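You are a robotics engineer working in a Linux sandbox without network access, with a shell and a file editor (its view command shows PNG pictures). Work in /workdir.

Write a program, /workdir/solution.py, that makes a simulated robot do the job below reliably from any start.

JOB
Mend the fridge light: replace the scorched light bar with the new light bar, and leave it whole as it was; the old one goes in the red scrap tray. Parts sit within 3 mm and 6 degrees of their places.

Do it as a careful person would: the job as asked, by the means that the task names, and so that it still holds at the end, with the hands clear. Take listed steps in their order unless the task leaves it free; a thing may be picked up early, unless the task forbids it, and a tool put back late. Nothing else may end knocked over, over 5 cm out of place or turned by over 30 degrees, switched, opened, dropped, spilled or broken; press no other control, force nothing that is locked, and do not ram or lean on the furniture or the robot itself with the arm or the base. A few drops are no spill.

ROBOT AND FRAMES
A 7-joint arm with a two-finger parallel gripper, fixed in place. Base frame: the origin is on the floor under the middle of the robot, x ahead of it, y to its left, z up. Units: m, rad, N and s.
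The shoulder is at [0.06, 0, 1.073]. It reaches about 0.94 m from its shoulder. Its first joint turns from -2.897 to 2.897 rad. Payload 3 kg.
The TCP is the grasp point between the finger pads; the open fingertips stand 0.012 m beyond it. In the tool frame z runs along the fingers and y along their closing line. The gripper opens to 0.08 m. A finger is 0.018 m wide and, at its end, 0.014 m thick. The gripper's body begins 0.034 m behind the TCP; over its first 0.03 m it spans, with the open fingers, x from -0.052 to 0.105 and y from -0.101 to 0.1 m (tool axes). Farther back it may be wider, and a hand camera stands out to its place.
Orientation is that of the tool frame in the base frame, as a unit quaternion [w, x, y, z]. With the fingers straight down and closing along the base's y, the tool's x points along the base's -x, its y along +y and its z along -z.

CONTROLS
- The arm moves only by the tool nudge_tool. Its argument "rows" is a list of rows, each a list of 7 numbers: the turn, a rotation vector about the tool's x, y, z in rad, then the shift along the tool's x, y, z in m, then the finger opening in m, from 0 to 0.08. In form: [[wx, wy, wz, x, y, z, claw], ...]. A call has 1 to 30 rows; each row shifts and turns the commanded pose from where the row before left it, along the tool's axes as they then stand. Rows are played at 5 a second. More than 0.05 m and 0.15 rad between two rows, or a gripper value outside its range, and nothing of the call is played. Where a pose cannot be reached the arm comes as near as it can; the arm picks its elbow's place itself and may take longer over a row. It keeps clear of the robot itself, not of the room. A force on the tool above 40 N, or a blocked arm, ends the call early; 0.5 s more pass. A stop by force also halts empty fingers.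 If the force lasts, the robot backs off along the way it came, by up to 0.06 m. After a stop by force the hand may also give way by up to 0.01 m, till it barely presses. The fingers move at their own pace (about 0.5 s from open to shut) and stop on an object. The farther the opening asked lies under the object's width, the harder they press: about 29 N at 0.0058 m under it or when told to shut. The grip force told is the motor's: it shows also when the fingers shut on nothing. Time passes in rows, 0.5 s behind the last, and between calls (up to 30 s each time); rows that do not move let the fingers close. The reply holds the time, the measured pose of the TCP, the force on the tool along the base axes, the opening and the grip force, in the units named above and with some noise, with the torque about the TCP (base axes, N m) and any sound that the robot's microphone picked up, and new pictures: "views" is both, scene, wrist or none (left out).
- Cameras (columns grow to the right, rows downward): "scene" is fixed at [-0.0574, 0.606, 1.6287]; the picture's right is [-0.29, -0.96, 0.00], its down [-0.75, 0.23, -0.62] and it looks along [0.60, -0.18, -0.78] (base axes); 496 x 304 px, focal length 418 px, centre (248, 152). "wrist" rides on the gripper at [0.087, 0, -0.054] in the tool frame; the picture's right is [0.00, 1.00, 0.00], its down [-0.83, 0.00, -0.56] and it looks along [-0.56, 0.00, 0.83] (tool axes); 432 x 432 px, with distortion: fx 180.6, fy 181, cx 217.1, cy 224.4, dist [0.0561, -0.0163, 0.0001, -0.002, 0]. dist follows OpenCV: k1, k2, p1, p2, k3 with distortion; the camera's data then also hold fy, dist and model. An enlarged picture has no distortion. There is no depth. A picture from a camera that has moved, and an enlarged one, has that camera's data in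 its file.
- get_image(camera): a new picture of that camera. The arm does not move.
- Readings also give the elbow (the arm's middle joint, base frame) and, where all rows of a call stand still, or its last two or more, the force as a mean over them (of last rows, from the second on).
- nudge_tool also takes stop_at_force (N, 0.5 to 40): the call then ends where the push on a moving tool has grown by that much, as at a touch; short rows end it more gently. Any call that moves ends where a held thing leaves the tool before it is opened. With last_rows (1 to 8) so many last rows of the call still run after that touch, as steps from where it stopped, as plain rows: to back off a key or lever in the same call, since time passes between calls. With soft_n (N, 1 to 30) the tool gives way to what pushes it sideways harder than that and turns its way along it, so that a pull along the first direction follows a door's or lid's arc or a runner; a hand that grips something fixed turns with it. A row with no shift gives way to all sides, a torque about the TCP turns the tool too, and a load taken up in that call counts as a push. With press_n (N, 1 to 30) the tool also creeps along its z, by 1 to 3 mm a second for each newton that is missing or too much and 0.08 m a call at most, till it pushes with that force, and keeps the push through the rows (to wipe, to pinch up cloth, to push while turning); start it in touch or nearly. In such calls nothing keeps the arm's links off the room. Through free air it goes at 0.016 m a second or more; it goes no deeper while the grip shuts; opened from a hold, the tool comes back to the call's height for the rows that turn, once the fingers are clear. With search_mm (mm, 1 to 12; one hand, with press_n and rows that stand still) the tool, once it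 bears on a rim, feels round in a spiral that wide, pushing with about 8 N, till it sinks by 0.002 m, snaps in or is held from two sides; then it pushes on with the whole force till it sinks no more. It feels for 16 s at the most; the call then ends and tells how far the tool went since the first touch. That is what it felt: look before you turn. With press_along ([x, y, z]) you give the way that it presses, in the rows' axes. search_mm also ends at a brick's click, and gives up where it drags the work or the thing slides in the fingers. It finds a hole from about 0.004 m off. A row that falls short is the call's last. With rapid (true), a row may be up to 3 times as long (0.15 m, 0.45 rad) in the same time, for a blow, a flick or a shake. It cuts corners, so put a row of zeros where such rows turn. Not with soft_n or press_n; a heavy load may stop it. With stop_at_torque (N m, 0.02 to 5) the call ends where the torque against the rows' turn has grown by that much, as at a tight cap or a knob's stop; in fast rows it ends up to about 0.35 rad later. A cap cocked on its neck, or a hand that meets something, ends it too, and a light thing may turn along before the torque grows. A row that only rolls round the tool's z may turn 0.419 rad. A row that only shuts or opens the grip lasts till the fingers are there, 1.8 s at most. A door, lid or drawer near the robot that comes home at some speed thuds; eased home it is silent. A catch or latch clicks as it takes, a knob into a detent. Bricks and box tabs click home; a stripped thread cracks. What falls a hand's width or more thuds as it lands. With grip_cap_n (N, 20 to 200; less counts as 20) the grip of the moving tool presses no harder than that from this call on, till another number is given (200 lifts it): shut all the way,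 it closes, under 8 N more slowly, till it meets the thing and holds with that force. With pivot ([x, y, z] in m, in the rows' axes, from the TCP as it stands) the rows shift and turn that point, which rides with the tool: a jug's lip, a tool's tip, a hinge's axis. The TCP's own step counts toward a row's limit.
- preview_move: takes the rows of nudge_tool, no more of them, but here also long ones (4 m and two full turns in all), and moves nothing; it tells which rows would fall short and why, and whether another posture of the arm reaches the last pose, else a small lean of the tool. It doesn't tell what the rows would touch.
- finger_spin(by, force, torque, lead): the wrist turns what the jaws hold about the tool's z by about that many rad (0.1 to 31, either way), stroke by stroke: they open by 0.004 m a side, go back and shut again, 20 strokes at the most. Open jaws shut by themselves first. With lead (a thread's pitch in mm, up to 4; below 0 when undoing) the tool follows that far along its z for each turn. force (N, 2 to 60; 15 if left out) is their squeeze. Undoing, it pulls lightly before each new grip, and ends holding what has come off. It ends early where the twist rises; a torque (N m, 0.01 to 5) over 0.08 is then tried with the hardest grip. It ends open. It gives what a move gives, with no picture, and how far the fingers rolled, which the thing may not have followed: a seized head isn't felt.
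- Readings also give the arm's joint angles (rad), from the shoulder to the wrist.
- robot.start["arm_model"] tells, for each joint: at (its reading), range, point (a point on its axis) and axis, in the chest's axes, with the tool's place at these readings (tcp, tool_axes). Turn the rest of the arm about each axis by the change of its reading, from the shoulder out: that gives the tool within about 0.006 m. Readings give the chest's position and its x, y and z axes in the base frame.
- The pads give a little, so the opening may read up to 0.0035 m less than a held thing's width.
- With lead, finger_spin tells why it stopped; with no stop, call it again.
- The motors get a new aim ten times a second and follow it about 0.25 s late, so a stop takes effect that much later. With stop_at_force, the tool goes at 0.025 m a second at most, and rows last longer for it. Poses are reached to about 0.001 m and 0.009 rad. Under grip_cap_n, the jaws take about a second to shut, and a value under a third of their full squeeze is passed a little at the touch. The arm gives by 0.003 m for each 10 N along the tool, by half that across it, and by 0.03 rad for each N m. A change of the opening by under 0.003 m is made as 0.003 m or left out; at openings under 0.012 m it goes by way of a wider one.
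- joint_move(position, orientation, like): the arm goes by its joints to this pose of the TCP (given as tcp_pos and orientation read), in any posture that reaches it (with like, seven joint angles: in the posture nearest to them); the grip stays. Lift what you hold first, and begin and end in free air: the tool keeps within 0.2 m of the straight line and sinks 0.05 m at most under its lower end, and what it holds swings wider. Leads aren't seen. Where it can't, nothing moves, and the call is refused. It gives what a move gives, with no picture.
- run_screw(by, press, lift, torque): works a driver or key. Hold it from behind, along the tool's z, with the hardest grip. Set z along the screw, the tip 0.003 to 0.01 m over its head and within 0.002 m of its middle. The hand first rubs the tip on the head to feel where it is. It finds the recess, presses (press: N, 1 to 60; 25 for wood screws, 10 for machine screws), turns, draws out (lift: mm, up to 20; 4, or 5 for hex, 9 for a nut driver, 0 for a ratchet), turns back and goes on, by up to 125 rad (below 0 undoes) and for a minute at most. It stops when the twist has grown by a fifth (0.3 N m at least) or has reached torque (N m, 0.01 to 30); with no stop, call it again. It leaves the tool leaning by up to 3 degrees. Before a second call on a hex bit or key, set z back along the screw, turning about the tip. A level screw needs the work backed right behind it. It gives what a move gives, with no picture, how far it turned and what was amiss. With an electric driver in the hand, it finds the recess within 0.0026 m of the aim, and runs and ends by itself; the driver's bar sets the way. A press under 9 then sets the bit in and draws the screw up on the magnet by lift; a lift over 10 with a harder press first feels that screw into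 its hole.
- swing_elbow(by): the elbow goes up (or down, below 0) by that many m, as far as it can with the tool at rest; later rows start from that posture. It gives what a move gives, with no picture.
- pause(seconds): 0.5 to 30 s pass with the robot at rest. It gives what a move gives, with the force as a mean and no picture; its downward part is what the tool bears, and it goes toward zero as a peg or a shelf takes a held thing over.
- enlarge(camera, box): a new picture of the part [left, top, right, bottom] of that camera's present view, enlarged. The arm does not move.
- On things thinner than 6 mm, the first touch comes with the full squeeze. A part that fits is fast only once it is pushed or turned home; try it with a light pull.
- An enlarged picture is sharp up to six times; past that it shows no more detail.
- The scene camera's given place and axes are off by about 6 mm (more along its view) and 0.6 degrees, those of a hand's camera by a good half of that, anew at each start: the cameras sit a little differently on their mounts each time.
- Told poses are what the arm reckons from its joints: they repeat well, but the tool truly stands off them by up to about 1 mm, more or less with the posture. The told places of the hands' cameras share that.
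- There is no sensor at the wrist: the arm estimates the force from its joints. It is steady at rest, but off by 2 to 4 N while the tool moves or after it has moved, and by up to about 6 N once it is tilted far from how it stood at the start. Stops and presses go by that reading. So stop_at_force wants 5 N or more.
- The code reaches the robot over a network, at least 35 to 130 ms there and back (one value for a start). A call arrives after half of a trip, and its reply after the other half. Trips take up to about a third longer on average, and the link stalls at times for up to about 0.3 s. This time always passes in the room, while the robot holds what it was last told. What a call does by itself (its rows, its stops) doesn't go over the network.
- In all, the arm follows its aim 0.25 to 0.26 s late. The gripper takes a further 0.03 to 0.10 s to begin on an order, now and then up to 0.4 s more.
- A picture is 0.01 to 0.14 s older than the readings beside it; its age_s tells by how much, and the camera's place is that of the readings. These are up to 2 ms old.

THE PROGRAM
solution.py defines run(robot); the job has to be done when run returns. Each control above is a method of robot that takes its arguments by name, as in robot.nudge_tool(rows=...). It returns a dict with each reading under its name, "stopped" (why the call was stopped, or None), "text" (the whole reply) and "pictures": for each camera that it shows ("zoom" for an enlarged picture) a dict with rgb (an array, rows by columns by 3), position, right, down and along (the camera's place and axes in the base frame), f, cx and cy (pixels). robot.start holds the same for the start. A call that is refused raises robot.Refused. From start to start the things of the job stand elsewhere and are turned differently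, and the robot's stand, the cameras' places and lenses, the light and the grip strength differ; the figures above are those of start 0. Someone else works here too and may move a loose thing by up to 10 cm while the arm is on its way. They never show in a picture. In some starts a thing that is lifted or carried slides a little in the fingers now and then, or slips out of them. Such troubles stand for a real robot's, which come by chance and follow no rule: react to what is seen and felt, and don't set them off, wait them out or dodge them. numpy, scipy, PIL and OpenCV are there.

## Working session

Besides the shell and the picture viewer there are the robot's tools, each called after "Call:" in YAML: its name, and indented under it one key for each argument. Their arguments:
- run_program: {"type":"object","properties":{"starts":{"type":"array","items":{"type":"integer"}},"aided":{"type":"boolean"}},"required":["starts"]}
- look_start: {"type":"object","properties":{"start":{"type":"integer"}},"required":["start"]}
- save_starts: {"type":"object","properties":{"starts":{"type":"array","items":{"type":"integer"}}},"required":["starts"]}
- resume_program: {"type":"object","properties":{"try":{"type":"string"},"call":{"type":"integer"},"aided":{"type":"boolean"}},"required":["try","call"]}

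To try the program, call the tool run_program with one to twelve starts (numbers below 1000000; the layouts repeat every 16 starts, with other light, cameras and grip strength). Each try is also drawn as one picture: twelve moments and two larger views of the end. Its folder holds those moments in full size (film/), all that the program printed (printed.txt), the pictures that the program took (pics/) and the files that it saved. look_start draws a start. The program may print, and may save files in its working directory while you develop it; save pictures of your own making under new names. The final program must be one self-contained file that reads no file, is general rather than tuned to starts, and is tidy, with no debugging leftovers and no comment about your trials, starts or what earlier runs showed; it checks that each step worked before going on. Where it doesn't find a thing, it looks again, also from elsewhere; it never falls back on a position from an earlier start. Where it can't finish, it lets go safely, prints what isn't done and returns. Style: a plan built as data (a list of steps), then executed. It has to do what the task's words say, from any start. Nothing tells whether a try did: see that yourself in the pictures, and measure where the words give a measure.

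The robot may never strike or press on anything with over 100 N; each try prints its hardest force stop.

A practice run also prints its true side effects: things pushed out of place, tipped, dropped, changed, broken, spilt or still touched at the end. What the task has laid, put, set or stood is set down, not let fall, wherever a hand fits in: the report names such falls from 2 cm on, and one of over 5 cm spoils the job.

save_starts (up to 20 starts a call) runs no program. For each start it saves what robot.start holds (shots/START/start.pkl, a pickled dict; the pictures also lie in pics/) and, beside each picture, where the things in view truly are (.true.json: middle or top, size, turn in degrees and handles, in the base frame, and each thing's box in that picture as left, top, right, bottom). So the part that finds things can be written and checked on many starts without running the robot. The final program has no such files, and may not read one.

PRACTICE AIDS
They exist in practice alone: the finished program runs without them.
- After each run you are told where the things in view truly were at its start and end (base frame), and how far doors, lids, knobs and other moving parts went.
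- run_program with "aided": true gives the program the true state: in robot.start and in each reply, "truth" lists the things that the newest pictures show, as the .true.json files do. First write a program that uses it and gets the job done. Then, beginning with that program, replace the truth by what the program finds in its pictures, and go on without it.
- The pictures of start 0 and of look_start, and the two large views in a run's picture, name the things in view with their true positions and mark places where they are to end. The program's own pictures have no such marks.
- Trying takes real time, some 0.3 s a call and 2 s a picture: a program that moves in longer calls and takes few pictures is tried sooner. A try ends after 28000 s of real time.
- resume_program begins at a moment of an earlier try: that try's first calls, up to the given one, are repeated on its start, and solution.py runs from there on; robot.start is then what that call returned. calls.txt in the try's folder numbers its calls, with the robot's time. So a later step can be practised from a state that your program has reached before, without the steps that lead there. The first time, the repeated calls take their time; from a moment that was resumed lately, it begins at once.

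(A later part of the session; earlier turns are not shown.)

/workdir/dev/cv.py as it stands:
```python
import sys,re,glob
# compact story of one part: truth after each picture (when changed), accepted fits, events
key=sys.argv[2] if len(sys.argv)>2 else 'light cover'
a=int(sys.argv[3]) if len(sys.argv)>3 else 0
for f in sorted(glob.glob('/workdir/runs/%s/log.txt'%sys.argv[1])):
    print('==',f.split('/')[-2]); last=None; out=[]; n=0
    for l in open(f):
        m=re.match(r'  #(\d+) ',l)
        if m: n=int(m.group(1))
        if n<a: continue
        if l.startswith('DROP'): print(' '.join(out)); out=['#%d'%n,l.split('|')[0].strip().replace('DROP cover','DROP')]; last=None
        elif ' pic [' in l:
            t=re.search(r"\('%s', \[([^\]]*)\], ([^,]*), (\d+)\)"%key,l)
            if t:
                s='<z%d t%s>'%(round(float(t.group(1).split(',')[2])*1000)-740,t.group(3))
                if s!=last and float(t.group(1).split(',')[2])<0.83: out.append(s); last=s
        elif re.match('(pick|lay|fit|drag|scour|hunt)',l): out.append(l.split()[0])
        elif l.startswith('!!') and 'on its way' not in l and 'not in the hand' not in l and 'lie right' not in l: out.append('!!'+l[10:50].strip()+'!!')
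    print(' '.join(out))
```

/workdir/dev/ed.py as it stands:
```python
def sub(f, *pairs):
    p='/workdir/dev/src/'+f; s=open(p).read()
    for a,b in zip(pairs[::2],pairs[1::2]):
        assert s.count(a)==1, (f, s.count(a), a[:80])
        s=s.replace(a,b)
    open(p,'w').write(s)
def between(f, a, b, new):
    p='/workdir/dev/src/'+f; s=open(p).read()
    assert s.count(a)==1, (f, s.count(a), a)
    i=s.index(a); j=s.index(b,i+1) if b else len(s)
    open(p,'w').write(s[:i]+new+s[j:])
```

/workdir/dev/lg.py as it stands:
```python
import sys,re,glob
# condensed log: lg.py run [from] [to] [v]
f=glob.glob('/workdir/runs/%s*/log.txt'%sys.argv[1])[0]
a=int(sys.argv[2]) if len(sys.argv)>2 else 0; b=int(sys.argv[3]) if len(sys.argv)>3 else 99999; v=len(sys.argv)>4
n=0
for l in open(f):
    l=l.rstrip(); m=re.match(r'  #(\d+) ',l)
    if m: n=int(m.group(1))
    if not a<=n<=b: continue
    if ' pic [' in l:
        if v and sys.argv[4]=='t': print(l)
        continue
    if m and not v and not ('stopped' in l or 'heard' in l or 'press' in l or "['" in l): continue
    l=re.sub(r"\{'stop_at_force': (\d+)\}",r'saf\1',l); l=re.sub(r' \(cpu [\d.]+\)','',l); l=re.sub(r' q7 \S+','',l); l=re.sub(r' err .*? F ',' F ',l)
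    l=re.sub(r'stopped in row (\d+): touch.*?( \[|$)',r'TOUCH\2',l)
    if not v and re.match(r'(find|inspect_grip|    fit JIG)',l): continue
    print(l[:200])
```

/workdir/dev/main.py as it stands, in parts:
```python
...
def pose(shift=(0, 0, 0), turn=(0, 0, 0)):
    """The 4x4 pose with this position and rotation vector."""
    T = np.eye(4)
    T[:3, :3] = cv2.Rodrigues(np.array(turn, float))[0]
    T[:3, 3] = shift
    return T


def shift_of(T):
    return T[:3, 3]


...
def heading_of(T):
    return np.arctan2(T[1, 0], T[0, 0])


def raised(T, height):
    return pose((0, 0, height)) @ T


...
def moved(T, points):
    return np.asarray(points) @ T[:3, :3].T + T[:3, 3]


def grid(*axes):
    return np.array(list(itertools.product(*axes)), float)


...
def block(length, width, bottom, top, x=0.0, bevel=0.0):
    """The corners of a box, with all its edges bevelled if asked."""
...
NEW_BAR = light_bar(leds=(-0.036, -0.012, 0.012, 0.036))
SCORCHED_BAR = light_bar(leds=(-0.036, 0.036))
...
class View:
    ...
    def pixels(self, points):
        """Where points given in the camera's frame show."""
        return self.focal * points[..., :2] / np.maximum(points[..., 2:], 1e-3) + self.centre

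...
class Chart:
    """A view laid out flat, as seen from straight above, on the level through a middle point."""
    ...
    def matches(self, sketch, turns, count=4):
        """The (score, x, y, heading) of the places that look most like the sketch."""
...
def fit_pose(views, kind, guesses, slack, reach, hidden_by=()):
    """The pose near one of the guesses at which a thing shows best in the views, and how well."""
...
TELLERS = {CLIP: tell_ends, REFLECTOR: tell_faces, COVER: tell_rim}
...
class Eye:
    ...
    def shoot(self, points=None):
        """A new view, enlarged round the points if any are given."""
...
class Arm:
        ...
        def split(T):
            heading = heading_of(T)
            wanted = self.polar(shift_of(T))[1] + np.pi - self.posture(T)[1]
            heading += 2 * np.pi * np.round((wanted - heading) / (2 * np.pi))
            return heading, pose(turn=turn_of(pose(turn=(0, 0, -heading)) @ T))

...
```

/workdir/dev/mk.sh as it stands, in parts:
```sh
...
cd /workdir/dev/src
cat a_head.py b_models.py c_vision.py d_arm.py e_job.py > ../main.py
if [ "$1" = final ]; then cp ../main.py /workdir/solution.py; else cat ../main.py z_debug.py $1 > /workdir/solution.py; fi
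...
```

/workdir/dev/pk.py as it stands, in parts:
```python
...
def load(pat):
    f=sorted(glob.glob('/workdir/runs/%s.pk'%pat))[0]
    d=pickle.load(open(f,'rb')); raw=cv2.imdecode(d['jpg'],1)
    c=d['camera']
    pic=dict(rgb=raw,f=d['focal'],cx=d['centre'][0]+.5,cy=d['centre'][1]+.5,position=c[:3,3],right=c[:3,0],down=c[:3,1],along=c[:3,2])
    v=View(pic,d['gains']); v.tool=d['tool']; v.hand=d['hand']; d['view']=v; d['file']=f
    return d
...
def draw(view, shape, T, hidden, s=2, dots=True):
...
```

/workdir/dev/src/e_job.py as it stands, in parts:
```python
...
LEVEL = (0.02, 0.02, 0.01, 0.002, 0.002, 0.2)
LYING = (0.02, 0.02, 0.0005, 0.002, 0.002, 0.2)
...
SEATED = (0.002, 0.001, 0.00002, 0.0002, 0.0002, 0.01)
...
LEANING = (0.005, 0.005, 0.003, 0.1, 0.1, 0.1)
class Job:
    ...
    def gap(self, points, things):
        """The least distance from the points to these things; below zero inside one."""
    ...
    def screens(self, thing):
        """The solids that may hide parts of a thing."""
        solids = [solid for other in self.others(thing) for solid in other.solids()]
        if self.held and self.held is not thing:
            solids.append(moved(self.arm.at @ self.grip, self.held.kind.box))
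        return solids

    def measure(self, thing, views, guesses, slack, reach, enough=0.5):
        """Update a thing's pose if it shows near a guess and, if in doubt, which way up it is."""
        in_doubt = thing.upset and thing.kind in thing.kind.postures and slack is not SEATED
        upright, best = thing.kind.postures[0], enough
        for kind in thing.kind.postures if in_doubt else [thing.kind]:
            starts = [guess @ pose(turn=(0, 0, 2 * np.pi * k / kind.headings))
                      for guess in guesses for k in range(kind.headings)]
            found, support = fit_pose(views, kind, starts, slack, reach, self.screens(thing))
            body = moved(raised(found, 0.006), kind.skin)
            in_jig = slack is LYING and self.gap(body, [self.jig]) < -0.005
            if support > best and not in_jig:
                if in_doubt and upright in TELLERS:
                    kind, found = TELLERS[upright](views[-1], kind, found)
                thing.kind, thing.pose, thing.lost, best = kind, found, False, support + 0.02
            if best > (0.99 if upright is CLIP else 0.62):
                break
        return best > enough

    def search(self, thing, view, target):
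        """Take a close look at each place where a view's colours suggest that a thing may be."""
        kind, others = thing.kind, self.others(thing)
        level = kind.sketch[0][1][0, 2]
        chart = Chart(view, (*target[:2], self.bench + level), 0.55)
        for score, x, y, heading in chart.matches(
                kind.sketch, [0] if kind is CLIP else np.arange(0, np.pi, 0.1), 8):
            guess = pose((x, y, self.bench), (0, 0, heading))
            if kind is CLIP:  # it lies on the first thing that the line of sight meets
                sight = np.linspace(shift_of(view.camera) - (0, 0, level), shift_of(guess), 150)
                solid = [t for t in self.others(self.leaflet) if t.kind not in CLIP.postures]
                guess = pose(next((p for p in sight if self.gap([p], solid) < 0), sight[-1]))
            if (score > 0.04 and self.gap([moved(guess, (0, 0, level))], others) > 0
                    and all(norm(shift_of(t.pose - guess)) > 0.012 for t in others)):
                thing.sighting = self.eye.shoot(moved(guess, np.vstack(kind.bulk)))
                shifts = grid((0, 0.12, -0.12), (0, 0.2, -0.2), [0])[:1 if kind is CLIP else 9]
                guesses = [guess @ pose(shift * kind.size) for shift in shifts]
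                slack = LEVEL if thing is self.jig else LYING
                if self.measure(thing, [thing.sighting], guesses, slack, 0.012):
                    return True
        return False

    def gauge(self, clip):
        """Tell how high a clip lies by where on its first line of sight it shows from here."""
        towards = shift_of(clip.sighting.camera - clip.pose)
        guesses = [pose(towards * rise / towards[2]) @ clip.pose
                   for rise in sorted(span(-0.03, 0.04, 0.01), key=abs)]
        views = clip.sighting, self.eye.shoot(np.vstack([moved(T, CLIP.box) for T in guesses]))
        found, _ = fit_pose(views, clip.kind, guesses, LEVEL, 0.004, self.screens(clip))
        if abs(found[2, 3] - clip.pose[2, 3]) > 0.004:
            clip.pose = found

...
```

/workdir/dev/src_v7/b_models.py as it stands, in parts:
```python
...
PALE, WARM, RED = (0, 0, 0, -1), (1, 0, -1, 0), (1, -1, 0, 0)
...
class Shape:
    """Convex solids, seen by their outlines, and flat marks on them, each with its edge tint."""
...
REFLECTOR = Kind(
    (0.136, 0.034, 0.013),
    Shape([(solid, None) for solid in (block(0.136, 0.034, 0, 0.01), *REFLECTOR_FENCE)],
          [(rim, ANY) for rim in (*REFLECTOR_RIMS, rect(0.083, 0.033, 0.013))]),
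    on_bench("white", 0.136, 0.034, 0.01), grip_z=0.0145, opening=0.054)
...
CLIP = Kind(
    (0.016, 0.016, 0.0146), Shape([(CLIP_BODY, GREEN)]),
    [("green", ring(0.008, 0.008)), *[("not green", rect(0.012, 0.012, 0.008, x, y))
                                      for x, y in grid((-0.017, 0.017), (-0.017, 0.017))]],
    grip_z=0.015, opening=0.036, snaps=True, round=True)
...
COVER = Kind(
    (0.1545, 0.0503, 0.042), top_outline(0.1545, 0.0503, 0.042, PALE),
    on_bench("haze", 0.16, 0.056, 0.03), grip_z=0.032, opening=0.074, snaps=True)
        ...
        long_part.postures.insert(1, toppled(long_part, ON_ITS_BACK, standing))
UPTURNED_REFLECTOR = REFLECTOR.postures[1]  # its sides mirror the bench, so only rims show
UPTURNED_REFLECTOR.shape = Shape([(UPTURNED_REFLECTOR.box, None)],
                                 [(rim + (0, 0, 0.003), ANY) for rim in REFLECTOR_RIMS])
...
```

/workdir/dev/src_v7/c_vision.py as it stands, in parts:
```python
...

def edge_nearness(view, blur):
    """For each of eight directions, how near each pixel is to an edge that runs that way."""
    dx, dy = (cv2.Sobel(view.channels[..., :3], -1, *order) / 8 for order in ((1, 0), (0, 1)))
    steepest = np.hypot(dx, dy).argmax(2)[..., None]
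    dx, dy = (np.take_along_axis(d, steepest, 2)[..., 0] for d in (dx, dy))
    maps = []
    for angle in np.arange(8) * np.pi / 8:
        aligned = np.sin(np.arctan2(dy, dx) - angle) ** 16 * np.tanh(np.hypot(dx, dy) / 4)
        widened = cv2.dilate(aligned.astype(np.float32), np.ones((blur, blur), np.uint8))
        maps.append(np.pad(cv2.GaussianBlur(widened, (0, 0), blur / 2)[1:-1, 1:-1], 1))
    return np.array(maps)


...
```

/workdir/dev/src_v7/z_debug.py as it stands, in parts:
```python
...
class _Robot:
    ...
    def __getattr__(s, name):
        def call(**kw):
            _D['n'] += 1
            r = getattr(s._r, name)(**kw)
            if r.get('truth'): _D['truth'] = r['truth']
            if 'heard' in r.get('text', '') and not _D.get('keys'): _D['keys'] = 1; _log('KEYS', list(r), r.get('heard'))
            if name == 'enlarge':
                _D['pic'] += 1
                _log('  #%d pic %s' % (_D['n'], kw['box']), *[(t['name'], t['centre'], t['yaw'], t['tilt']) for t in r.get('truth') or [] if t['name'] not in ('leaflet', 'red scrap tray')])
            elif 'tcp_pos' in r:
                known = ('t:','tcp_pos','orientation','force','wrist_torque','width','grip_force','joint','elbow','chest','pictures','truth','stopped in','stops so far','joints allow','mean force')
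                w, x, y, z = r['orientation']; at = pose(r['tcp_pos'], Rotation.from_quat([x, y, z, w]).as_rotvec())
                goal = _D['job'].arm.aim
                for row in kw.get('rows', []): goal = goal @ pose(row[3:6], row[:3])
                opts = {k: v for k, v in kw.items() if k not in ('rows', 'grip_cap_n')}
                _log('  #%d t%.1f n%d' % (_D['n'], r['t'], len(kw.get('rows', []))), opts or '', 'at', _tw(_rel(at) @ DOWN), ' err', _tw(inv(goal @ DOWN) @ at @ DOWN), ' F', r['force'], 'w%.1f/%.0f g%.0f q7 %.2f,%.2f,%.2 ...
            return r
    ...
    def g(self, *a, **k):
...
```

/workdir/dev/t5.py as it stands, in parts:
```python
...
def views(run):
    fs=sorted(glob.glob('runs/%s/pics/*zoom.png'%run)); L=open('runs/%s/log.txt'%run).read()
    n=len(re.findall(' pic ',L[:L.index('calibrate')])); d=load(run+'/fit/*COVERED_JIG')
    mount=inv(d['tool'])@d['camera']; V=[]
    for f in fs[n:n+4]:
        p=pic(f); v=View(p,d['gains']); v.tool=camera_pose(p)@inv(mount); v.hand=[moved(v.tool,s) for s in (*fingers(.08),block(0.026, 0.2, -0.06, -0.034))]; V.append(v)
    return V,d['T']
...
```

View /workdir/pics/m1.png

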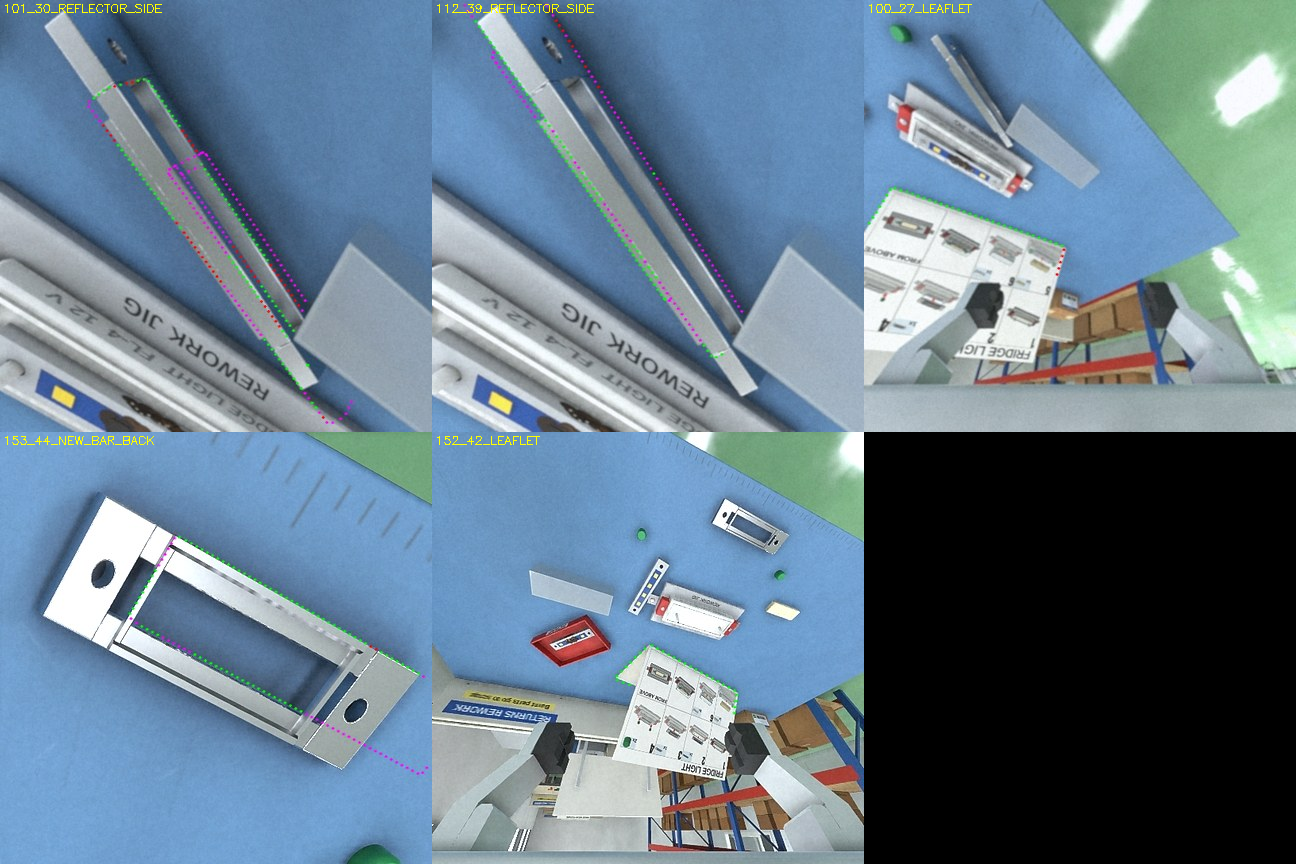

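```bash
cd /workdir; for r in 047_start176 047_start183 049_start192; do grep -B3 -A2 "passed its limit" runs/$r/log.txt | grep -v " pic \|fit " | cut -c1-330 | sed -E 's/ q7 \S+//; s/the force on the tool//; s/\(the readings.*//'; done; cd dev; cat > t17.py <<'E'
from pk import *
import re
out=[]
for f in sorted(glob.glob('/workdir/runs/0[234]*/fit/*REFLECTOR_SIDE.pk')):
    d=pickle.load(open(f,'rb'))
    t=[t for t in d.get('truth') or [] if t['name']=='reflector']
    if t and 80<t[0]['tilt']<100 and t[0]['centre'][2]<0.76 and norm(np.array(t[0]['centre'])[:2]-d['guess'][:2,3])<0.04:
        out.append(f[len('/workdir/runs/'):-3]); print(out[-1],'%.2f'%d['sup'],d['reach'],(1000*(d['T'][:2,3]-t[0]['centre'][:2])).round())
pickle.dump(out,open('t17.pk','wb'))
E
python3 t17.py
```

```text
   grip -1.8 0.1 15.0 | 0 -20 -0
  #87 t163.0 n10 {'stop_at_force': 6} at -114.7 -137.5 20.2 | -3 -14 -0  err -0.4 -0.2 0.2 | -3 5 -0  F [0.7, -0.6, 1.1] w15.0/0 g38  
  #88 t164.6 n7 {'stop_at_force': 6} at -114.9 -137.1 15.1 | -3 -14 -0  err -0.5 0.2 8.1 | -3 5 -0  F [0.7, -1.2, 1.8] w15.0/0 g38 stopped in row 5: touch was asked; the commanded pose now li 
  #89 t165.4 n2  at -114.9 -137.3 15.2 | -3 -14 -0  err -0.6 0.0 0.1 | -3 5 -0  F [-0.1, -1.3, 0.0] w22.3/36 g0 stopped in row 1:  passed its limit at 40 N 
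  #90 t166.5 n2  at -114.9 -137.2 16.0 | -3 -14 -0  err -0.6 0.2 0.8 | -3 5 -0  F [0.3, -0.9, -0.3] w36.0/36 g0  
  #91 t167.7 n3  at -114.6 -136.8 55.5 | -3 -14 -3  err -0.3 0.6 0.3 | -3 5 -3  F [-0.8, -0.6, -2.1] w36.0/36 g0  
   grip -0.3 -0.4 14.6 | 0 -10 0
  #63 t113.5 n10 {'stop_at_force': 6} at 224.7 62.3 20.4 | 2 -16 0  err -0.0 0.1 0.8 | 2 -7 0  F [1.8, 0.5, 0.5] w15.0/0 g38  
  #64 t115.1 n7 {'stop_at_force': 6} at 225.2 62.7 15.2 | 2 -14 -1  err 0.6 0.5 8.6 | 2 -5 -1  F [1.9, 0.6, 1.0] w15.0/0 g38 stopped in row 5: touch was asked; the commanded pose now li 
  #65 t115.9 n2  at 225.2 62.5 15.3 | -0 -15 -1  err 0.5 0.4 0.1 | -0 -6 -1  F [1.3, 0.5, 1.0] w31.0/36 g0 stopped in row 1:  passed its limit at 40 N 
  #66 t117.0 n2  at 225.2 62.7 15.2 | 2 -14 -1  err 0.5 0.5 -0.1 | 2 -5 -1  F [1.7, 0.0, 1.2] w35.8/36 g0  
  #67 t118.2 n3  at 225.3 62.5 55.5 | -0 -15 -1  err 0.6 0.3 0.2 | -0 -6 -1  F [-0.1, 0.2, -0.6] w35.8/36 g0  
   grip -0.9 0.0 14.9 | -0 -3 -0
  #82 t155.3 n10 {'stop_at_force': 6} at -113.9 -137.4 20.1 | 4 2 -1  err -0.5 0.1 0.2 | 4 4 -1  F [-0.8, 0.3, 0.2] w15.0/0 g42  
  #83 t157.1 n7 {'stop_at_force': 6} at -113.6 -136.9 15.2 | 2 1 -1  err -0.1 0.6 8.3 | 2 4 -1  F [-1.1, 0.3, -0.3] w15.0/0 g42 stopped in row 6: touch was asked; the commanded pose now li 
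  #84 t157.9 n2  at -114.1 -137.1 15.5 | 2 1 -1  err -0.6 0.3 0.3 | 2 4 -1  F [-0.4, 0.0, -0.4] w30.6/36 g0 stopped in row 1:  passed its limit at 40 N 
  #85 t159.1 n2  at -113.9 -137.3 16.2 | 2 1 -1  err -0.5 0.2 0.7 | 2 4 -1  F [-0.6, 0.1, -0.4] w35.9/36 g0  
  #86 t160.4 n3  at -113.7 -137.2 55.4 | 2 1 -1  err -0.3 0.3 -0.1 | 2 4 -1  F [-0.5, 0.7, -0.5] w35.9/36 g0  
--
  #228 t426.3 n3 {'stop_at_force': 6} at -56.7 0.1 74.7 | 2 -6 -1  err -0.4 0.1 -0.0 | 2 -2 -1  F [-0.6, 1.3, 0.1] w15.0/0 g42  
  #229 t427.7 n6 {'stop_at_force': 6} at -56.7 0.2 72.3 | 2 -6 1  err -0.4 0.2 7.6 | 2 -2 1  F [-0.3, 1.0, 0.6] w15.0/0 g42 stopped in row 4: touch was asked; the commanded pose now li 
  #230 t429.5 n6 {'press_n': 27} at -56.4 0.1 71.3 | 4 -5 -1  err -0.1 0.1 -1.0 | 4 -1 -1  F [-6.0, -12.3, 27.3] w15.0/0 g42  ['heard: snap']
  #231 t431.2 n2  at -56.4 0.7 71.4 | 0 -6 1  err -0.1 0.7 0.1 | 0 -3 1  F [-0.1, 0.0, 0.1] w30.6/36 g0 stopped in row 1:  passed its limit at 40 N 
  #232 t432.4 n2  at -56.5 0.7 71.5 | 2 -6 1  err -0.2 0.7 0.1 | 2 -2 1  F [0.0, 0.0, 0.3] w35.9/36 g0  
  #233 t433.6 n3  at -56.4 0.4 110.8 | -0 -4 1  err -0.1 0.4 -0.6 | -0 -1 1  F [-0.8, 0.6, 0.1] w35.9/36 g0  
049_start186/fit/101_30_REFLECTOR_SIDE 0.34 0.012 [-8. 19.]
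049_start186/fit/112_39_REFLECTOR_SIDE 0.30 0.012 [  6. -18.]
```

```bash
cd /workdir; PYTHONPATH=dev python3 - <<'E'
from ed import *
sub('b_models.py', '''UPTURNED_REFLECTOR = REFLECTOR.postures[1]  # its sides mirror the bench, so only rims show
''', '''_, UPTURNED_REFLECTOR, LYING_REFLECTOR = REFLECTOR.postures  # upright faces mirror the bench
LYING_REFLECTOR.shape = Shape([(block(0.136, 0.01, 0.033, 0.034) + (0, 0.0015, 0), PALE),
                               (block(0.083, 0.003, 0.0325, 0.0335) - (0, 0.005, 0), PALE)])
''')
between('e_job.py', '    def measure(self, thing', '    def gauge(self, clip):', '''    def measure(self, thing, views, guesses, slack, reach, enough=0.5):
        """Update a thing's pose if it shows near a guess and, if in doubt, which way up it is.

        Returns how well it shows, or 0 if that is not enough.
        """
        in_doubt = thing.upset and thing.kind in thing.kind.postures and slack is not SEATED
        upright, best = thing.kind.postures[0], 0.0
        for kind in thing.kind.postures if in_doubt else [thing.kind]:
            starts = [guess @ pose(turn=(0, 0, 2 * np.pi * k / kind.headings))
                      for guess in guesses for k in range(kind.headings)]
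            found, support = fit_pose(views, kind, starts, slack, reach, self.screens(thing))
            solid = slack is LYING or slack is LEANING and upright is not COVER
            in_jig = solid and self.gap(moved(raised(found, 0.006), kind.skin), [self.jig]) < -0.005
            if support > max(enough, best + 0.02) and not in_jig:
                if in_doubt and upright in TELLERS:
                    kind, found = TELLERS[upright](views[-1], kind, found)
                thing.kind, thing.pose, thing.lost, best = kind, found, False, support
            if best > (0.97 if upright is CLIP else 0.6):
                break
        return best

    def search(self, thing, view, target):
        """Take a close look at each place where a view's colours suggest that a thing may be."""
        kind, others, best = thing.kind, self.others(thing), 0.0
        level = kind.sketch[0][1][0, 2]
        chart = Chart(view, (*target[:2], self.bench + level), 0.55)
        for score, x, y, heading in chart.matches(
                kind.sketch, [0] if kind is CLIP else np.arange(0, np.pi, 0.1), 8):
            guess = pose((x, y, self.bench), (0, 0, heading))
            if kind is CLIP:  # it lies on the first thing that the line of sight meets
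                sight = np.linspace(shift_of(view.camera) - (0, 0, level), shift_of(guess), 150)
                solid = [t for t in self.others(self.leaflet) if t.kind not in CLIP.postures]
                guess = pose(next((p for p in sight if self.gap([p], solid) < 0), sight[-1]))
            if (best < 0.75 and score > 0.04 and self.gap([moved(guess, (0, 0, level))], others) > 0
                    and all(norm(shift_of(t.pose - guess)) > 0.012 for t in others)):
                close = self.eye.shoot(moved(guess, np.vstack(kind.bulk)))
                shifts = grid((0, 0.12, -0.12), (0, 0.2, -0.2), [0])[:1 if kind is CLIP else 9]
                guesses = [guess @ pose(shift * kind.size) for shift in shifts]
                slack = LEVEL if thing is self.jig else LYING
                support = self.measure(thing, [close], guesses, slack, 0.012, max(best, 0.5))
                if support:
                    thing.sighting, best = close, support
        return best

''')
E
dev/mk.sh; cd dev; cat > t18.py <<'E'
from pk import *
ims=[]
for p in pickle.load(open('t17.pk','rb')):
    d=load(p); g=d['guess']
    shifts = grid((0, 0.12, -0.12), (0, 0.2, -0.2), [0])
    gs=[g@pose(s*REFLECTOR.size)@pose(turn=(0,0,a)) for s in shifts for a in (0,np.pi)]
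    T,s=fit_pose([d['view']],LYING_REFLECTOR,gs,LYING,0.012,d['hidden'])
    t=[t for t in d['truth'] if t['name']=='reflector'][0]
    print(p,s,(T[:2,3]-t['centre'][:2])*1000,np.degrees(heading_of(T)),t['yaw'])
    ims.append(draw(d['view'],LYING_REFLECTOR.shape,T,d['hidden'],1))
cv2.imwrite('../pics/m1.png',np.hstack(ims))
# false positives of the lying shape on flat reflectors and bars
import random; random.seed(1)
fs=glob.glob('/workdir/runs/04[5-9]*/fit/*_REFLECTOR.pk')+glob.glob('/workdir/runs/04[5-9]*/fit/*_NEW_BAR.pk'); random.shuffle(fs); r=[]
for f in fs:
    d=load(f[len('/workdir/runs/'):-3])
    if d['slack']!=LYING or d['sup']<0.7: continue
    gs=[d['T']@pose(s*REFLECTOR.size)@pose(turn=(0,0,a)) for s in shifts for a in (0,np.pi)]
    r.append((d['name'][:3],round(float(fit_pose([d['view']],LYING_REFLECTOR,gs,LYING,0.012,d['hidden'])[1]),2)))
    if len(r)>24: break
print(r)
E
python3 t18.py
```

```text
1591 dev/main.py
049_start186/fit/101_30_REFLECTOR_SIDE 0.869762644658374 [-0.13568719  0.71389928] 108.42978742459016 -71.0
049_start186/fit/112_39_REFLECTOR_SIDE 0.8851796332105694 [-0.28355917  0.67525428] 108.47361361194046 -71.0
[('REF', 0.51), ('REF', 0.49), ('REF', 0.51), ('REF', 0.5), ('REF', 0.51), ('NEW', 0.43), ('NEW', 0.45), ('NEW', 0.5), ('UPT', 0.45), ('NEW', 0.44), ('REF', 0.5), ('NEW', 0.45), ('NEW', 0.5), ('REF', 0.51), ('REF', 0.5), ('NEW', 0.59), ('NEW', 0.43), ('NEW', 0.51), ('REF', 0.49), ('NEW', 0.43), ('NEW', 0.39), ('REF', 0.51), ('REF', 0.52), ('NEW', 0.57), ('NEW', 0.44)]
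```

View /workdir/pics/m1.png

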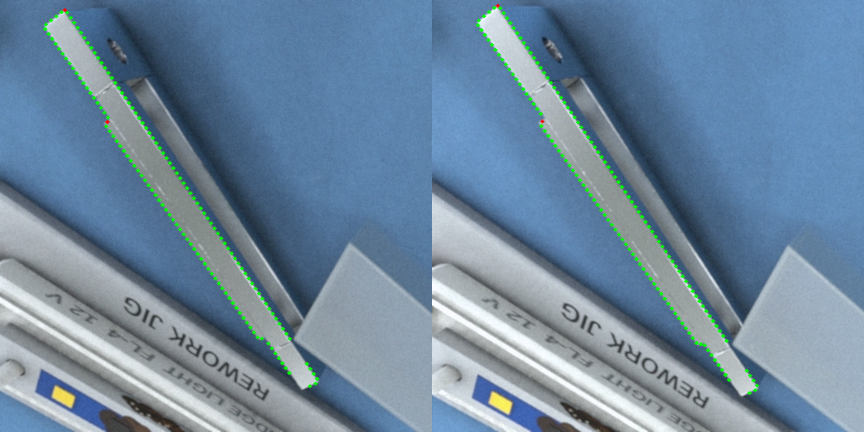

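```bash
cd /workdir/dev; cat > t19.py <<'E'
from pk import *
for name in ('NEW_BAR','SCORCHED_BAR'):
    r=[]
    for f in glob.glob('/workdir/runs/04*/fit/*_%s.pk'%name):
        d=pickle.load(open(f,'rb'))
        if d['sup']<0.6: continue
        d=load(f[len('/workdir/runs/'):-3]); v=d['view']
        at=v.pixels(moved(inv(v.camera)@d['T'],[grid((-0.012,0.012,-0.036,0.036),[0],[0.0137])])).astype(np.float32)
        rgb=cv2.remap(v.channels[...,:3],at,None,cv2.INTER_LINEAR)[0]
        w=rgb[:,0]-rgb[:,2]
        r.append((w[:2].max(),w[2:].max(),d['sup']))
    r=np.array(r); print(name,len(r),np.percentile(r[:,0],[0,1,2,5,50,95,99,100]).round(),np.percentile(r[:,1],[0,1,2,5,50,100]).round())
    print(r[np.argsort(r[:,0])][[0,1,2,3,4,5,-3,-2,-1]].round(2).tolist())
E
python3 t19.py
```

```text
NEW_BAR 359 [104. 111. 113. 116. 163. 195. 203. 208.] [107. 118. 121. 136. 167. 210.]
[[104.34, 133.88, 0.96], [105.8, 133.37, 0.95], [106.69, 136.14, 0.95], [111.18, 141.57, 0.94], [111.29, 144.25, 0.94], [111.6, 107.02, 1.0], [204.66, 204.67, 1.0], [205.6, 208.96, 1.0], [207.83, 209.32, 0.97]]
SCORCHED_BAR 224 [-6. -5. -5. -4.  0.  3.  4.  4.] [102. 130. 133. 141. 169. 206.]
[[-6.29, 147.56, 0.92], [-5.67, 179.83, 0.69], [-5.06, 150.72, 0.9], [-4.71, 161.1, 0.91], [-4.59, 176.14, 0.92], [-4.55, 176.46, 0.91], [3.87, 172.14, 0.85], [4.03, 202.54, 0.92], [4.13, 206.17, 0.78]]
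```

```bash
cd /workdir; PYTHONPATH=dev python3 - <<'E'
from ed import *
sub('c_vision.py', '''def edge_nearness(view, blur):''', '''def other_bar(view, kind, T):
    """Whether what was taken for one light bar is the other: the scorch hides its middle LEDs."""
    leds = grid((-0.036, 0.036, -0.012, 0.012), [0], [0.0137])
    at = view.pixels(moved(inv(view.camera) @ T, [leds])).astype(np.float32)
    red, _, blue, _ = cv2.remap(view.channels, at, None, cv2.INTER_LINEAR)[0].T
    outer, middle = (red - blue > 50).reshape(2, 2)
    return outer.all() and kind is (SCORCHED_BAR if middle.any() else NEW_BAR)


def edge_nearness(view, blur):''')
sub('e_job.py', '''            solid = slack is LYING or slack''', '''            if in_doubt and other_bar(views[-1], kind, found):
                break
            solid = slack is LYING or slack''')
E
dev/drop.sh 0.85 1 "bar reflector"; cd dev; python3 - <<'E'
from pk import *
import random
for name,k,o in (('NEW_BAR',NEW_BAR,SCORCHED_BAR),('SCORCHED_BAR',SCORCHED_BAR,NEW_BAR)):
    own=[];oth=[]
    for f in glob.glob('/workdir/runs/04[5-9]*/fit/*_%s.pk'%name):
        d=load(f[len('/workdir/runs/'):-3])
        own.append(other_bar(d['view'],k,d['T']))
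        if d['sup']>0.6: oth.append(other_bar(d['view'],o,d['T']))
    print(name,sum(own),len(own),sum(oth),len(oth))
E
```

```text
1602 dev/main.py
NEW_BAR 0 233 200 200
SCORCHED_BAR 0 150 126 127
```

Call:
run_program:
  starts: [177,186,195,196,197,198,199,200,202,209]
  aided: true

```text
start 177: the program ran to its end; ended at 525 s after 236 calls; force stops 1, the hardest at 40 N; side effects: rw reflector on the floor; picture: runs/050_start177/film.png
truly, at the start (base frame, m): new light bar middle [0.353, 0.587, 0.746], turned 34.0 degrees; reflector middle [0.272, 0.697, 0.792], turned -45.0 degrees; diffuser middle [0.272, 0.697, 0.802], turned -45.0 degrees; push clip middle [0.233, 0.736, 0.804], turned -45.0 degrees; push clip middle [0.312, 0.657, 0.804], turned -45.0 degrees; light cover middle [0.272, 0.697, 0.795], turned -45.0 degrees; scorched light bar middle [0.272, 0.697, 0.78], turned -45.0 degrees; red scrap tray top [0.603, 0.637, 0.744], turned -1.0 degrees
truly, at the end (base frame, m): 
Stopped: the reflector cannot be reached.
Not done: put the reflector back; push the second clip home; push the first clip home; put the diffuser back; snap the cover on.
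calls 236 pics 65 ['the arm was stopped on its way', 'the reflector is not in the hand', 'the arm was stopped on its way', 'the scorched bar is not in the hand', 'the scorched bar cannot be reached', 'the arm was stopped on its way', 'the new bar is not in the hand', 'the new bar does not lie right', 'the new bar does not lie right', 'the reflector cannot be reached', 'the reflector cannot be reached']

start 186: the program ran to its end; ended at 527 s after 274 calls; force stops 0; side effects: none; picture: runs/050_start186/film.png
truly, at the start (base frame, m): new light bar middle [0.503, 0.672, 0.746], turned -156.0 degrees; reflector middle [0.308, 0.732, 0.792], turned -45.0 degrees; diffuser middle [0.308, 0.732, 0.802], turned -45.0 degrees; push clip middle [0.268, 0.771, 0.804], turned -45.0 degrees; push clip middle [0.347, 0.692, 0.804], turned -45.0 degrees; light cover middle [0.308, 0.732, 0.795], turned -45.0 degrees; scorched light bar middle [0.308, 0.732, 0.78], turned -45.0 degrees; red scrap tray top [0.594, 0.498, 0.744], turned 40.0 degrees; scrap tray middle [0.594, 0.498, 0.752], turned 40.0 degrees
truly, at the end (base frame, m): new light bar middle [0.308, 0.732, 0.78], turned 135.0 degrees; reflector middle [0.308, 0.732, 0.792], turned -45.0 degrees; diffuser middle [0.309, 0.732, 0.802], turned -45.0 degrees; push clip middle [0.268, 0.771, 0.804], turned -45.0 degrees; push clip middle [0.347, 0.692, 0.804], turned -46.0 degrees; light cover middle [0.308, 0.732, 0.795], turned -45.0 degrees; scorched light bar middle [0.594, 0.499, 0.75], turned 40.0 degrees; red scrap tray top [0.594, 0.498, 0.744], turned 40.0 degrees
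The light is mended and the scorched bar is in the scrap tray.
calls 274 pics 61 ['the arm was stopped on its way', 'the reflector is not in the hand', 'the reflector cannot be reached', 'the reflector does not lie right', 'the arm was stopped on its way', 'the scorched bar is not in the hand', 'the arm was stopped on its way', 'the new bar is not in the hand']

start 195: the program ran to its end; ended at 446 s after 271 calls; force stops 0; side effects: none; picture: runs/050_start195/film.png
truly, at the start (base frame, m): new light bar middle [0.82, 0.13, 0.746], turned -174.0 degrees; reflector middle [0.635, 0.45, 0.792], turned -90.0 degrees; diffuser middle [0.635, 0.45, 0.802], turned -90.0 degrees; push clip middle [0.635, 0.506, 0.804], turned -90.0 degrees; push clip middle [0.635, 0.394, 0.804], turned -90.0 degrees; light cover middle [0.635, 0.45, 0.795], turned -90.0 degrees; scorched light bar middle [0.635, 0.45, 0.78], turned -90.0 degrees; red scrap tray top [0.598, 0.106, 0.744], turned -70.0 degrees
truly, at the end (base frame, m): new light bar middle [0.636, 0.45, 0.78], turned -90.0 degrees; reflector middle [0.636, 0.449, 0.792], turned -90.0 degrees; diffuser middle [0.636, 0.449, 0.802], turned -90.0 degrees; push clip middle [0.635, 0.506, 0.804], turned -174.0 degrees; push clip middle [0.635, 0.394, 0.804], turned -92.0 degrees; light cover middle [0.635, 0.45, 0.795], turned -90.0 degrees; scorched light bar middle [0.598, 0.106, 0.75], turned -70.0 degrees; red scrap tray top [0.598, 0.107, 0.744], turned -70.0 degrees; leaflet middle [0.887, 0.421, 0.873], turned -75.0 degrees
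The light is mended and the scorched bar is in the scrap tray.
calls 271 pics 70 ['the arm was stopped on its way', 'the reflector is not in the hand', 'the arm was stopped on its way', 'the scorched bar is not in the hand', 'the arm was stopped on its way', 'the new bar is not in the hand', 'the arm was stopped on its way', 'the new bar is not in the hand']

start 196: the program ran to its end; ended at 470 s after 258 calls; force stops 0; side effects: none; picture: runs/050_start196/film.png
truly, at the start (base frame, m): new light bar middle [0.63, 0.587, 0.746], turned -90.0 degrees; reflector middle [0.272, 0.697, 0.792], turned -45.0 degrees; diffuser middle [0.272, 0.697, 0.802], turned -45.0 degrees; push clip middle [0.232, 0.736, 0.804], turned -45.0 degrees; push clip middle [0.312, 0.657, 0.804], turned -45.0 degrees; light cover middle [0.272, 0.697, 0.795], turned -45.0 degrees; scorched light bar middle [0.272, 0.697, 0.78], turned -45.0 degrees; red scrap tray top [0.43, 0.522, 0.744], turned 100.0 degrees
truly, at the end (base frame, m): new light bar middle [0.272, 0.697, 0.78], turned -45.0 degrees; reflector middle [0.272, 0.697, 0.792], turned -45.0 degrees; diffuser middle [0.272, 0.697, 0.802], turned -45.0 degrees; push clip middle [0.232, 0.736, 0.804], turned -44.0 degrees; push clip middle [0.312, 0.657, 0.804], turned -46.0 degrees; light cover middle [0.272, 0.697, 0.795], turned -45.0 degrees; scorched light bar middle [0.429, 0.523, 0.756], turned -80.0 degrees; red scrap tray top [0.43, 0.522, 0.744], turned 100.0 degrees; scrap tray middle [0.43, 0.522, 0.752], turned 100.0 degrees
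The light is mended and the scorched bar is in the scrap tray.
calls 258 pics 60 ['the arm was stopped on its way', 'the reflector is not in the hand', 'the arm was stopped on its way', 'the scorched bar is not in the hand', 'the arm was stopped on its way', 'the new bar is not in the hand', 'the new bar does not lie right']

start 197: the program ran to its end; ended at 212 s after 113 calls; force stops 0; side effects: none; picture: runs/050_start197/film.png
truly, at the start (base frame, m): new light bar middle [0.424, 0.517, 0.746], turned -80.0 degrees; reflector middle [0.272, 0.626, 0.792], turned -45.0 degrees; diffuser middle [0.272, 0.626, 0.802], turned -45.0 degrees; push clip middle [0.233, 0.665, 0.804], turned -45.0 degrees; push clip middle [0.312, 0.586, 0.804], turned -45.0 degrees; light cover middle [0.272, 0.626, 0.795], turned -45.0 degrees; scorched light bar middle [0.272, 0.626, 0.78], turned -45.0 degrees; red scrap tray top [0.296, 0.381, 0.744], turned -48.0 degrees; scrap tray middle [0.296, 0.381, 0.752], turned -48.0 degrees
truly, at the end (base frame, m): new light bar middle [0.424, 0.517, 0.746], turned -80.0 degrees; reflector middle [0.199, 0.537, 0.808], turned 165.0 degrees; diffuser middle [0.113, 0.749, 0.746], turned -45.0 degrees; push clip middle [0.105, 0.669, 0.747], turned -45.0 degrees; light cover middle [0.521, 0.592, 0.761], turned -45.0 degrees; scorched light bar middle [0.272, 0.626, 0.78], turned -45.0 degrees; scrap tray middle [0.296, 0.381, 0.752], turned -48.0 degrees; leaflet middle [0.404, 0.932, 0.873], turned -35.0 degrees
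Stopped: there is no clear way for the hand.
Not done: lift the reflector off; lay the scorched bar in the scrap tray; set the new bar on the pins; put the reflector back; push the second clip home; push the first clip home; put the diffuser back; snap the cover on.
calls 113 pics 28 ['the arm was stopped on its way', 'the reflector is not in the hand', 'the reflector does not lie right', 'there is no clear way for the hand', 'there is no clear way for the hand', 'there is no clear way for the hand', 'there is no clear way for the hand', 'there is no clear way for the hand', 'there is no clear way for the hand', 'there is no clear way for the hand', 'there is no clear way for the hand', 'there is no clear way for the hand', 'there is no clear way for the hand', 'there is no clear way for the hand', 'there is no clear way for the hand', 'there is no clear way for the hand']

start 198: the program ran to its end; ended at 531 s after 291 calls; force stops 0; side effects: none; picture: runs/050_start198/film.png
truly, at the start (base frame, m): new light bar middle [0.557, 0.639, 0.746], turned 151.0 degrees; reflector middle [0.201, 0.697, 0.792], turned -45.0 degrees; diffuser middle [0.201, 0.697, 0.802], turned -45.0 degrees; push clip middle [0.162, 0.736, 0.804], turned -45.0 degrees; push clip middle [0.241, 0.657, 0.804], turned -45.0 degrees; light cover middle [0.201, 0.697, 0.795], turned -45.0 degrees; scorched light bar middle [0.201, 0.697, 0.78], turned -45.0 degrees; red scrap tray top [0.423, 0.481, 0.744], turned 20.0 degrees
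truly, at the end (base frame, m): new light bar middle [0.201, 0.697, 0.78], turned -45.0 degrees; reflector middle [0.201, 0.697, 0.792], turned -45.0 degrees; diffuser middle [0.202, 0.697, 0.802], turned -45.0 degrees; push clip middle [0.162, 0.736, 0.804], turned -47.0 degrees; push clip middle [0.241, 0.657, 0.804], turned -46.0 degrees; light cover middle [0.201, 0.697, 0.795], turned -45.0 degrees; scorched light bar middle [0.423, 0.481, 0.75], turned 19.0 degrees; red scrap tray top [0.423, 0.481, 0.744], turned 20.0 degrees; scrap tray middle [0.423, 0.481, 0.752], turned 20.0 degrees
The light is mended and the scorched bar is in the scrap tray.
calls 291 pics 65 ['the arm was stopped on its way', 'the scorched bar is not in the hand', 'the arm was stopped on its way', 'the new bar is not in the hand', 'the new bar cannot be reached', 'the new bar does not lie right', 'the new bar does not lie right', 'the arm was stopped on its way', 'the reflector is not in the hand']

start 199: the program ran to its end; ended at 419 s after 249 calls; force stops 0; side effects: none; picture: runs/050_start199/film.png
truly, at the start (base frame, m): new light bar middle [0.442, 0.546, 0.746], turned -31.0 degrees; reflector middle [0.131, 0.626, 0.792], turned -45.0 degrees; diffuser middle [0.131, 0.626, 0.802], turned -45.0 degrees; push clip middle [0.091, 0.665, 0.804], turned -45.0 degrees; push clip middle [0.17, 0.586, 0.804], turned -45.0 degrees; light cover middle [0.131, 0.626, 0.795], turned -45.0 degrees; scorched light bar middle [0.131, 0.626, 0.78], turned -45.0 degrees; red scrap tray top [0.276, 0.409, 0.744], turned -30.0 degrees; scrap tray middle [0.276, 0.409, 0.752], turned -30.0 degrees
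truly, at the end (base frame, m): new light bar middle [0.131, 0.627, 0.78], turned -45.0 degrees; reflector middle [0.13, 0.626, 0.792], turned -45.0 degrees; diffuser middle [0.13, 0.626, 0.802], turned -45.0 degrees; push clip middle [0.091, 0.665, 0.804], turned -46.0 degrees; push clip middle [0.17, 0.586, 0.804], turned -48.0 degrees; light cover middle [0.131, 0.626, 0.795], turned -45.0 degrees; scorched light bar middle [0.275, 0.409, 0.75], turned -30.0 degrees; red scrap tray top [0.276, 0.409, 0.744], turned -30.0 degrees; scrap tray middle [0.276, 0.409, 0.752], turned -30.0 degrees
The light is mended and the scorched bar is in the scrap tray.
calls 249 pics 55 ['the arm was stopped on its way', 'the reflector is not in the hand', 'the arm was stopped on its way', 'the scorched bar is not in the hand', 'the cover sits badly in the hand', 'the cover does not lie right']

start 200: the program ran to its end; ended at 565 s after 322 calls; force stops 0; side effects: none; picture: runs/050_start200/film.png
truly, at the start (base frame, m): new light bar middle [0.43, 0.579, 0.746], turned 43.0 degrees; reflector middle [0.131, 0.626, 0.792], turned -45.0 degrees; diffuser middle [0.131, 0.626, 0.802], turned -45.0 degrees; push clip middle [0.091, 0.665, 0.804], turned -45.0 degrees; push clip middle [0.17, 0.586, 0.804], turned -45.0 degrees; light cover middle [0.131, 0.626, 0.795], turned -45.0 degrees; scorched light bar middle [0.131, 0.626, 0.78], turned -45.0 degrees; red scrap tray top [0.27, 0.483, 0.744], turned -147.0 degrees
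truly, at the end (base frame, m): 
The light is mended and the scorched bar is in the scrap tray.
calls 322 pics 89 ['the arm was stopped on its way', 'the reflector is not in the hand', 'the arm was stopped on its way', 'the scorched bar is not in the hand', 'the arm was stopped on its way', 'the new bar is not in the hand', 'the first clip does not lie right', 'the first clip does not lie right']

start 202: the program ran to its end; ended at 415 s after 255 calls; force stops 0; side effects: none; picture: runs/050_start202/film.png
truly, at the start (base frame, m): new light bar middle [0.503, 0.673, 0.746], turned -156.0 degrees; reflector middle [0.307, 0.732, 0.792], turned -45.0 degrees; diffuser middle [0.307, 0.732, 0.802], turned -45.0 degrees; push clip middle [0.268, 0.772, 0.804], turned -45.0 degrees; push clip middle [0.347, 0.692, 0.804], turned -45.0 degrees; light cover middle [0.307, 0.732, 0.795], turned -45.0 degrees; scorched light bar middle [0.307, 0.732, 0.78], turned -45.0 degrees; red scrap tray top [0.594, 0.498, 0.744], turned 40.0 degrees
truly, at the end (base frame, m): new light bar middle [0.308, 0.732, 0.78], turned 135.0 degrees; reflector middle [0.308, 0.732, 0.792], turned -45.0 degrees; diffuser middle [0.308, 0.732, 0.802], turned -45.0 degrees; push clip middle [0.268, 0.772, 0.804], turned -45.0 degrees; push clip middle [0.347, 0.692, 0.804], turned -44.0 degrees; light cover middle [0.307, 0.732, 0.795], turned -45.0 degrees; scorched light bar middle [0.595, 0.498, 0.75], turned 41.0 degrees; red scrap tray top [0.594, 0.498, 0.744], turned 40.0 degrees
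The light is mended and the scorched bar is in the scrap tray.
calls 255 pics 62 ['the arm was stopped on its way', 'the reflector is not in the hand', 'the arm was stopped on its way', 'the scorched bar is not in the hand', 'the arm was stopped on its way', 'the new bar is not in the hand']

start 209: the program ran to its end; ended at 598 s after 330 calls; force stops 0; side effects: none; picture: runs/050_start209/film.png
truly, at the start (base frame, m): new light bar middle [0.353, 0.588, 0.746], turned 34.0 degrees; reflector middle [0.272, 0.697, 0.792], turned -45.0 degrees; diffuser middle [0.272, 0.697, 0.802], turned -45.0 degrees; push clip middle [0.312, 0.657, 0.804], turned -45.0 degrees; light cover middle [0.272, 0.697, 0.795], turned -45.0 degrees; scorched light bar middle [0.272, 0.697, 0.78], turned -45.0 degrees; red scrap tray top [0.603, 0.637, 0.744], turned -1.0 degrees
truly, at the end (base frame, m): new light bar middle [0.273, 0.697, 0.78], turned -45.0 degrees; reflector middle [0.273, 0.697, 0.792], turned -45.0 degrees; diffuser middle [0.273, 0.697, 0.802], turned 135.0 degrees; push clip middle [0.232, 0.736, 0.804], turned -48.0 degrees; push clip middle [0.312, 0.657, 0.804], turned -46.0 degrees; light cover middle [0.272, 0.697, 0.795], turned -45.0 degrees; scorched light bar middle [0.592, 0.635, 0.75], turned -2.0 degrees; red scrap tray top [0.603, 0.636, 0.744], turned -1.0 degrees
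The light is mended and the scorched bar is in the scrap tray.
calls 330 pics 71 ['the arm was stopped on its way', 'the reflector is not in the hand', 'the arm was stopped on its way', 'the scorched bar is not in the hand', 'the arm was stopped on its way', 'the new bar is not in the hand', 'the arm was stopped on its way', 'the new bar is not in the hand', 'the new bar does not lie right', 'the arm was stopped on its way', 'the diffuser is not in the hand', 'the diffuser does not lie right', 'the diffuser does not lie right', 'the diffuser does not lie right']
```

```bash
cd /workdir; python3 dev/lg.py 050_start197 0 9999 v | sed -n '/^DROP/,$p' | grep -v "matches\|fit JIG\|fit LEAF" | cut -c1-125 | grep -v "^find\|^inspect" | sed -n '9,42p'; echo; python3 dev/cv.py "050_start177" reflector; grep -o "#[0-9]* pic.*" runs/050_start177/log.txt | python3 -c "
import sys,re
last=None
for l in sys.stdin:
    m=re.search(r\"\('reflector', (\[[^]]*\]), ([^,]*), (\d+)\",l); s=m and m.group(1)
    if s!=last and s: print(l.split()[0],s,m.group(2),m.group(3)); last=s
"; grep -n "passed its limit" runs/050_start177/log.txt | cut -c1-140
```

```text
hunt
  #98 t172.5 n21  at 39.6 -2.4 360.4 | 129 198 -1163  F [0.3, 2.2, 0.3] w79.6/80 g0
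    fit REFLECTOR sup 0.59  at 0.6 120.6 0.4 | 0 -1 2915  moved -0.4 0.3 0.4 | -1 -0 32
    fit UPTURNED_REFLECTOR sup 1.00  at 0.8 119.3 0.1 | 0 -0 2915  moved -0.9 1.5 0.1 | -0 -0 31
  #101 t183.6 n22  at -49.7 130.8 69.1 | 9 95 -225  F [1.0, 1.4, -1.6] w53.6/54 g0
    fit REFLECTOR sup 0.54  at 0.1 118.7 1.9 | 1 -0 2914  moved 0.6 0.8 1.9 | 0 -0 -0
    fit UPTURNED_REFLECTOR sup 0.96  at 1.1 118.5 0.1 | -0 -1 2915  moved -0.5 0.7 0.1 | -0 0 0
pick reflector
  #103 t186.9 n3  at -50.7 130.2 69.1 | 9 95 -225  F [1.1, 1.2, -1.2] w53.6/54 g0
  #104 t189.8 n11 saf6 at -50.0 129.9 17.3 | 9 95 -225  F [1.5, 0.5, 0.7] w53.6/54 g0
  #105 t191.6 n5  at -49.9 129.8 17.0 | 10 102 -226  F [1.5, 0.8, 0.1] w33.6/0 g40
  #106 t193.0 n4  at -49.7 129.6 68.9 | 10 102 -226  F [-0.1, 1.5, -0.5] w33.6/0 g40
   grip 52.3 0.3 16.9 | 160 0 -3138
lay
  #107 t200.1 n30  at 63.3 -165.5 172.9 | -1376 -105 1332  F [3.0, 0.2, -1.3] w33.6/0 g40
  #108 t204.9 n21  at 5.4 -117.0 172.1 | 2003 542 -1866  F [5.0, 5.3, -3.2] w33.6/0 g40
  #109 t207.5 n10 saf6 at 5.1 -117.1 125.3 | 2001 533 -1864  F [4.1, 1.8, -2.8] w33.6/0 g40
  #110 t209.0 n7 saf6 at 4.8 -116.9 122.8 | 2001 533 -1864  F [5.1, 2.1, -1.7] w33.6/0 g39 TOUCH
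  #111 t210.3 n2  at 4.8 -116.9 122.7 | 2001 533 -1864  F [5.2, 2.1, -2.5] w53.6/54 g0
  #112 t211.5 n3  at 5.5 -117.2 163.3 | 1998 535 -1863  F [4.2, 3.0, -1.0] w53.6/54 g0
  #113 t212.3 n1  at 5.5 -116.8 170.9 | 1998 531 -1866  F [4.1, 3.3, -2.1] w53.6/54 g0
!! Setback the reflector does not lie right
move reflector bench
!! Setback there is no clear way for the hand
move reflector bench
!! Setback there is no clear way for the hand
move reflector bench
!! Setback there is no clear way for the hand
move reflector bench
!! Setback there is no clear way for the hand
move reflector bench
!! Setback there is no clear way for the hand
move reflector bench
!! Setback there is no clear way for the hand

== 050_start177
hunt <z52 t0> hunt pick lay pick lay pick lay pick lay pick lay
#95 DROP reflector 0.3 -17.4 77.2 hunt <z52 t0> pick lay <z58 t1> <z6 t0> pick
#127 DROP scorched bar -0.2 -48.4 77.9 hunt <z-734 t0> !!the scorched bar cannot be reached!! drag hunt pick lay pick lay
#166 DROP new bar 118.5 -35.9 51.2 hunt pick lay pick lay pick fit hunt !!the reflector cannot be reached!! drag !!he reflector cannot be reached!!
#2 [0.272, 0.697, 0.792] -45.0 0
#100 [0.272, 0.696, 0.792] -45.0 0
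#114 [0.183, 0.608, 0.798] -45.0 1
#120 [0.184, 0.607, 0.746] -45.0 0
#132 [-0.058, 0.553, 0.006] -81.0 0
148:  #84 t153.9 n2  at -111.8 -137.9 14.7 | 1 -8 -1  err 0.6 0.2 -0.1 | 1 1 -1  F [-0.8, -0.8, -0.1] w36.0/36 g0 q7 -0.66,0.68,0.23 stopped
```

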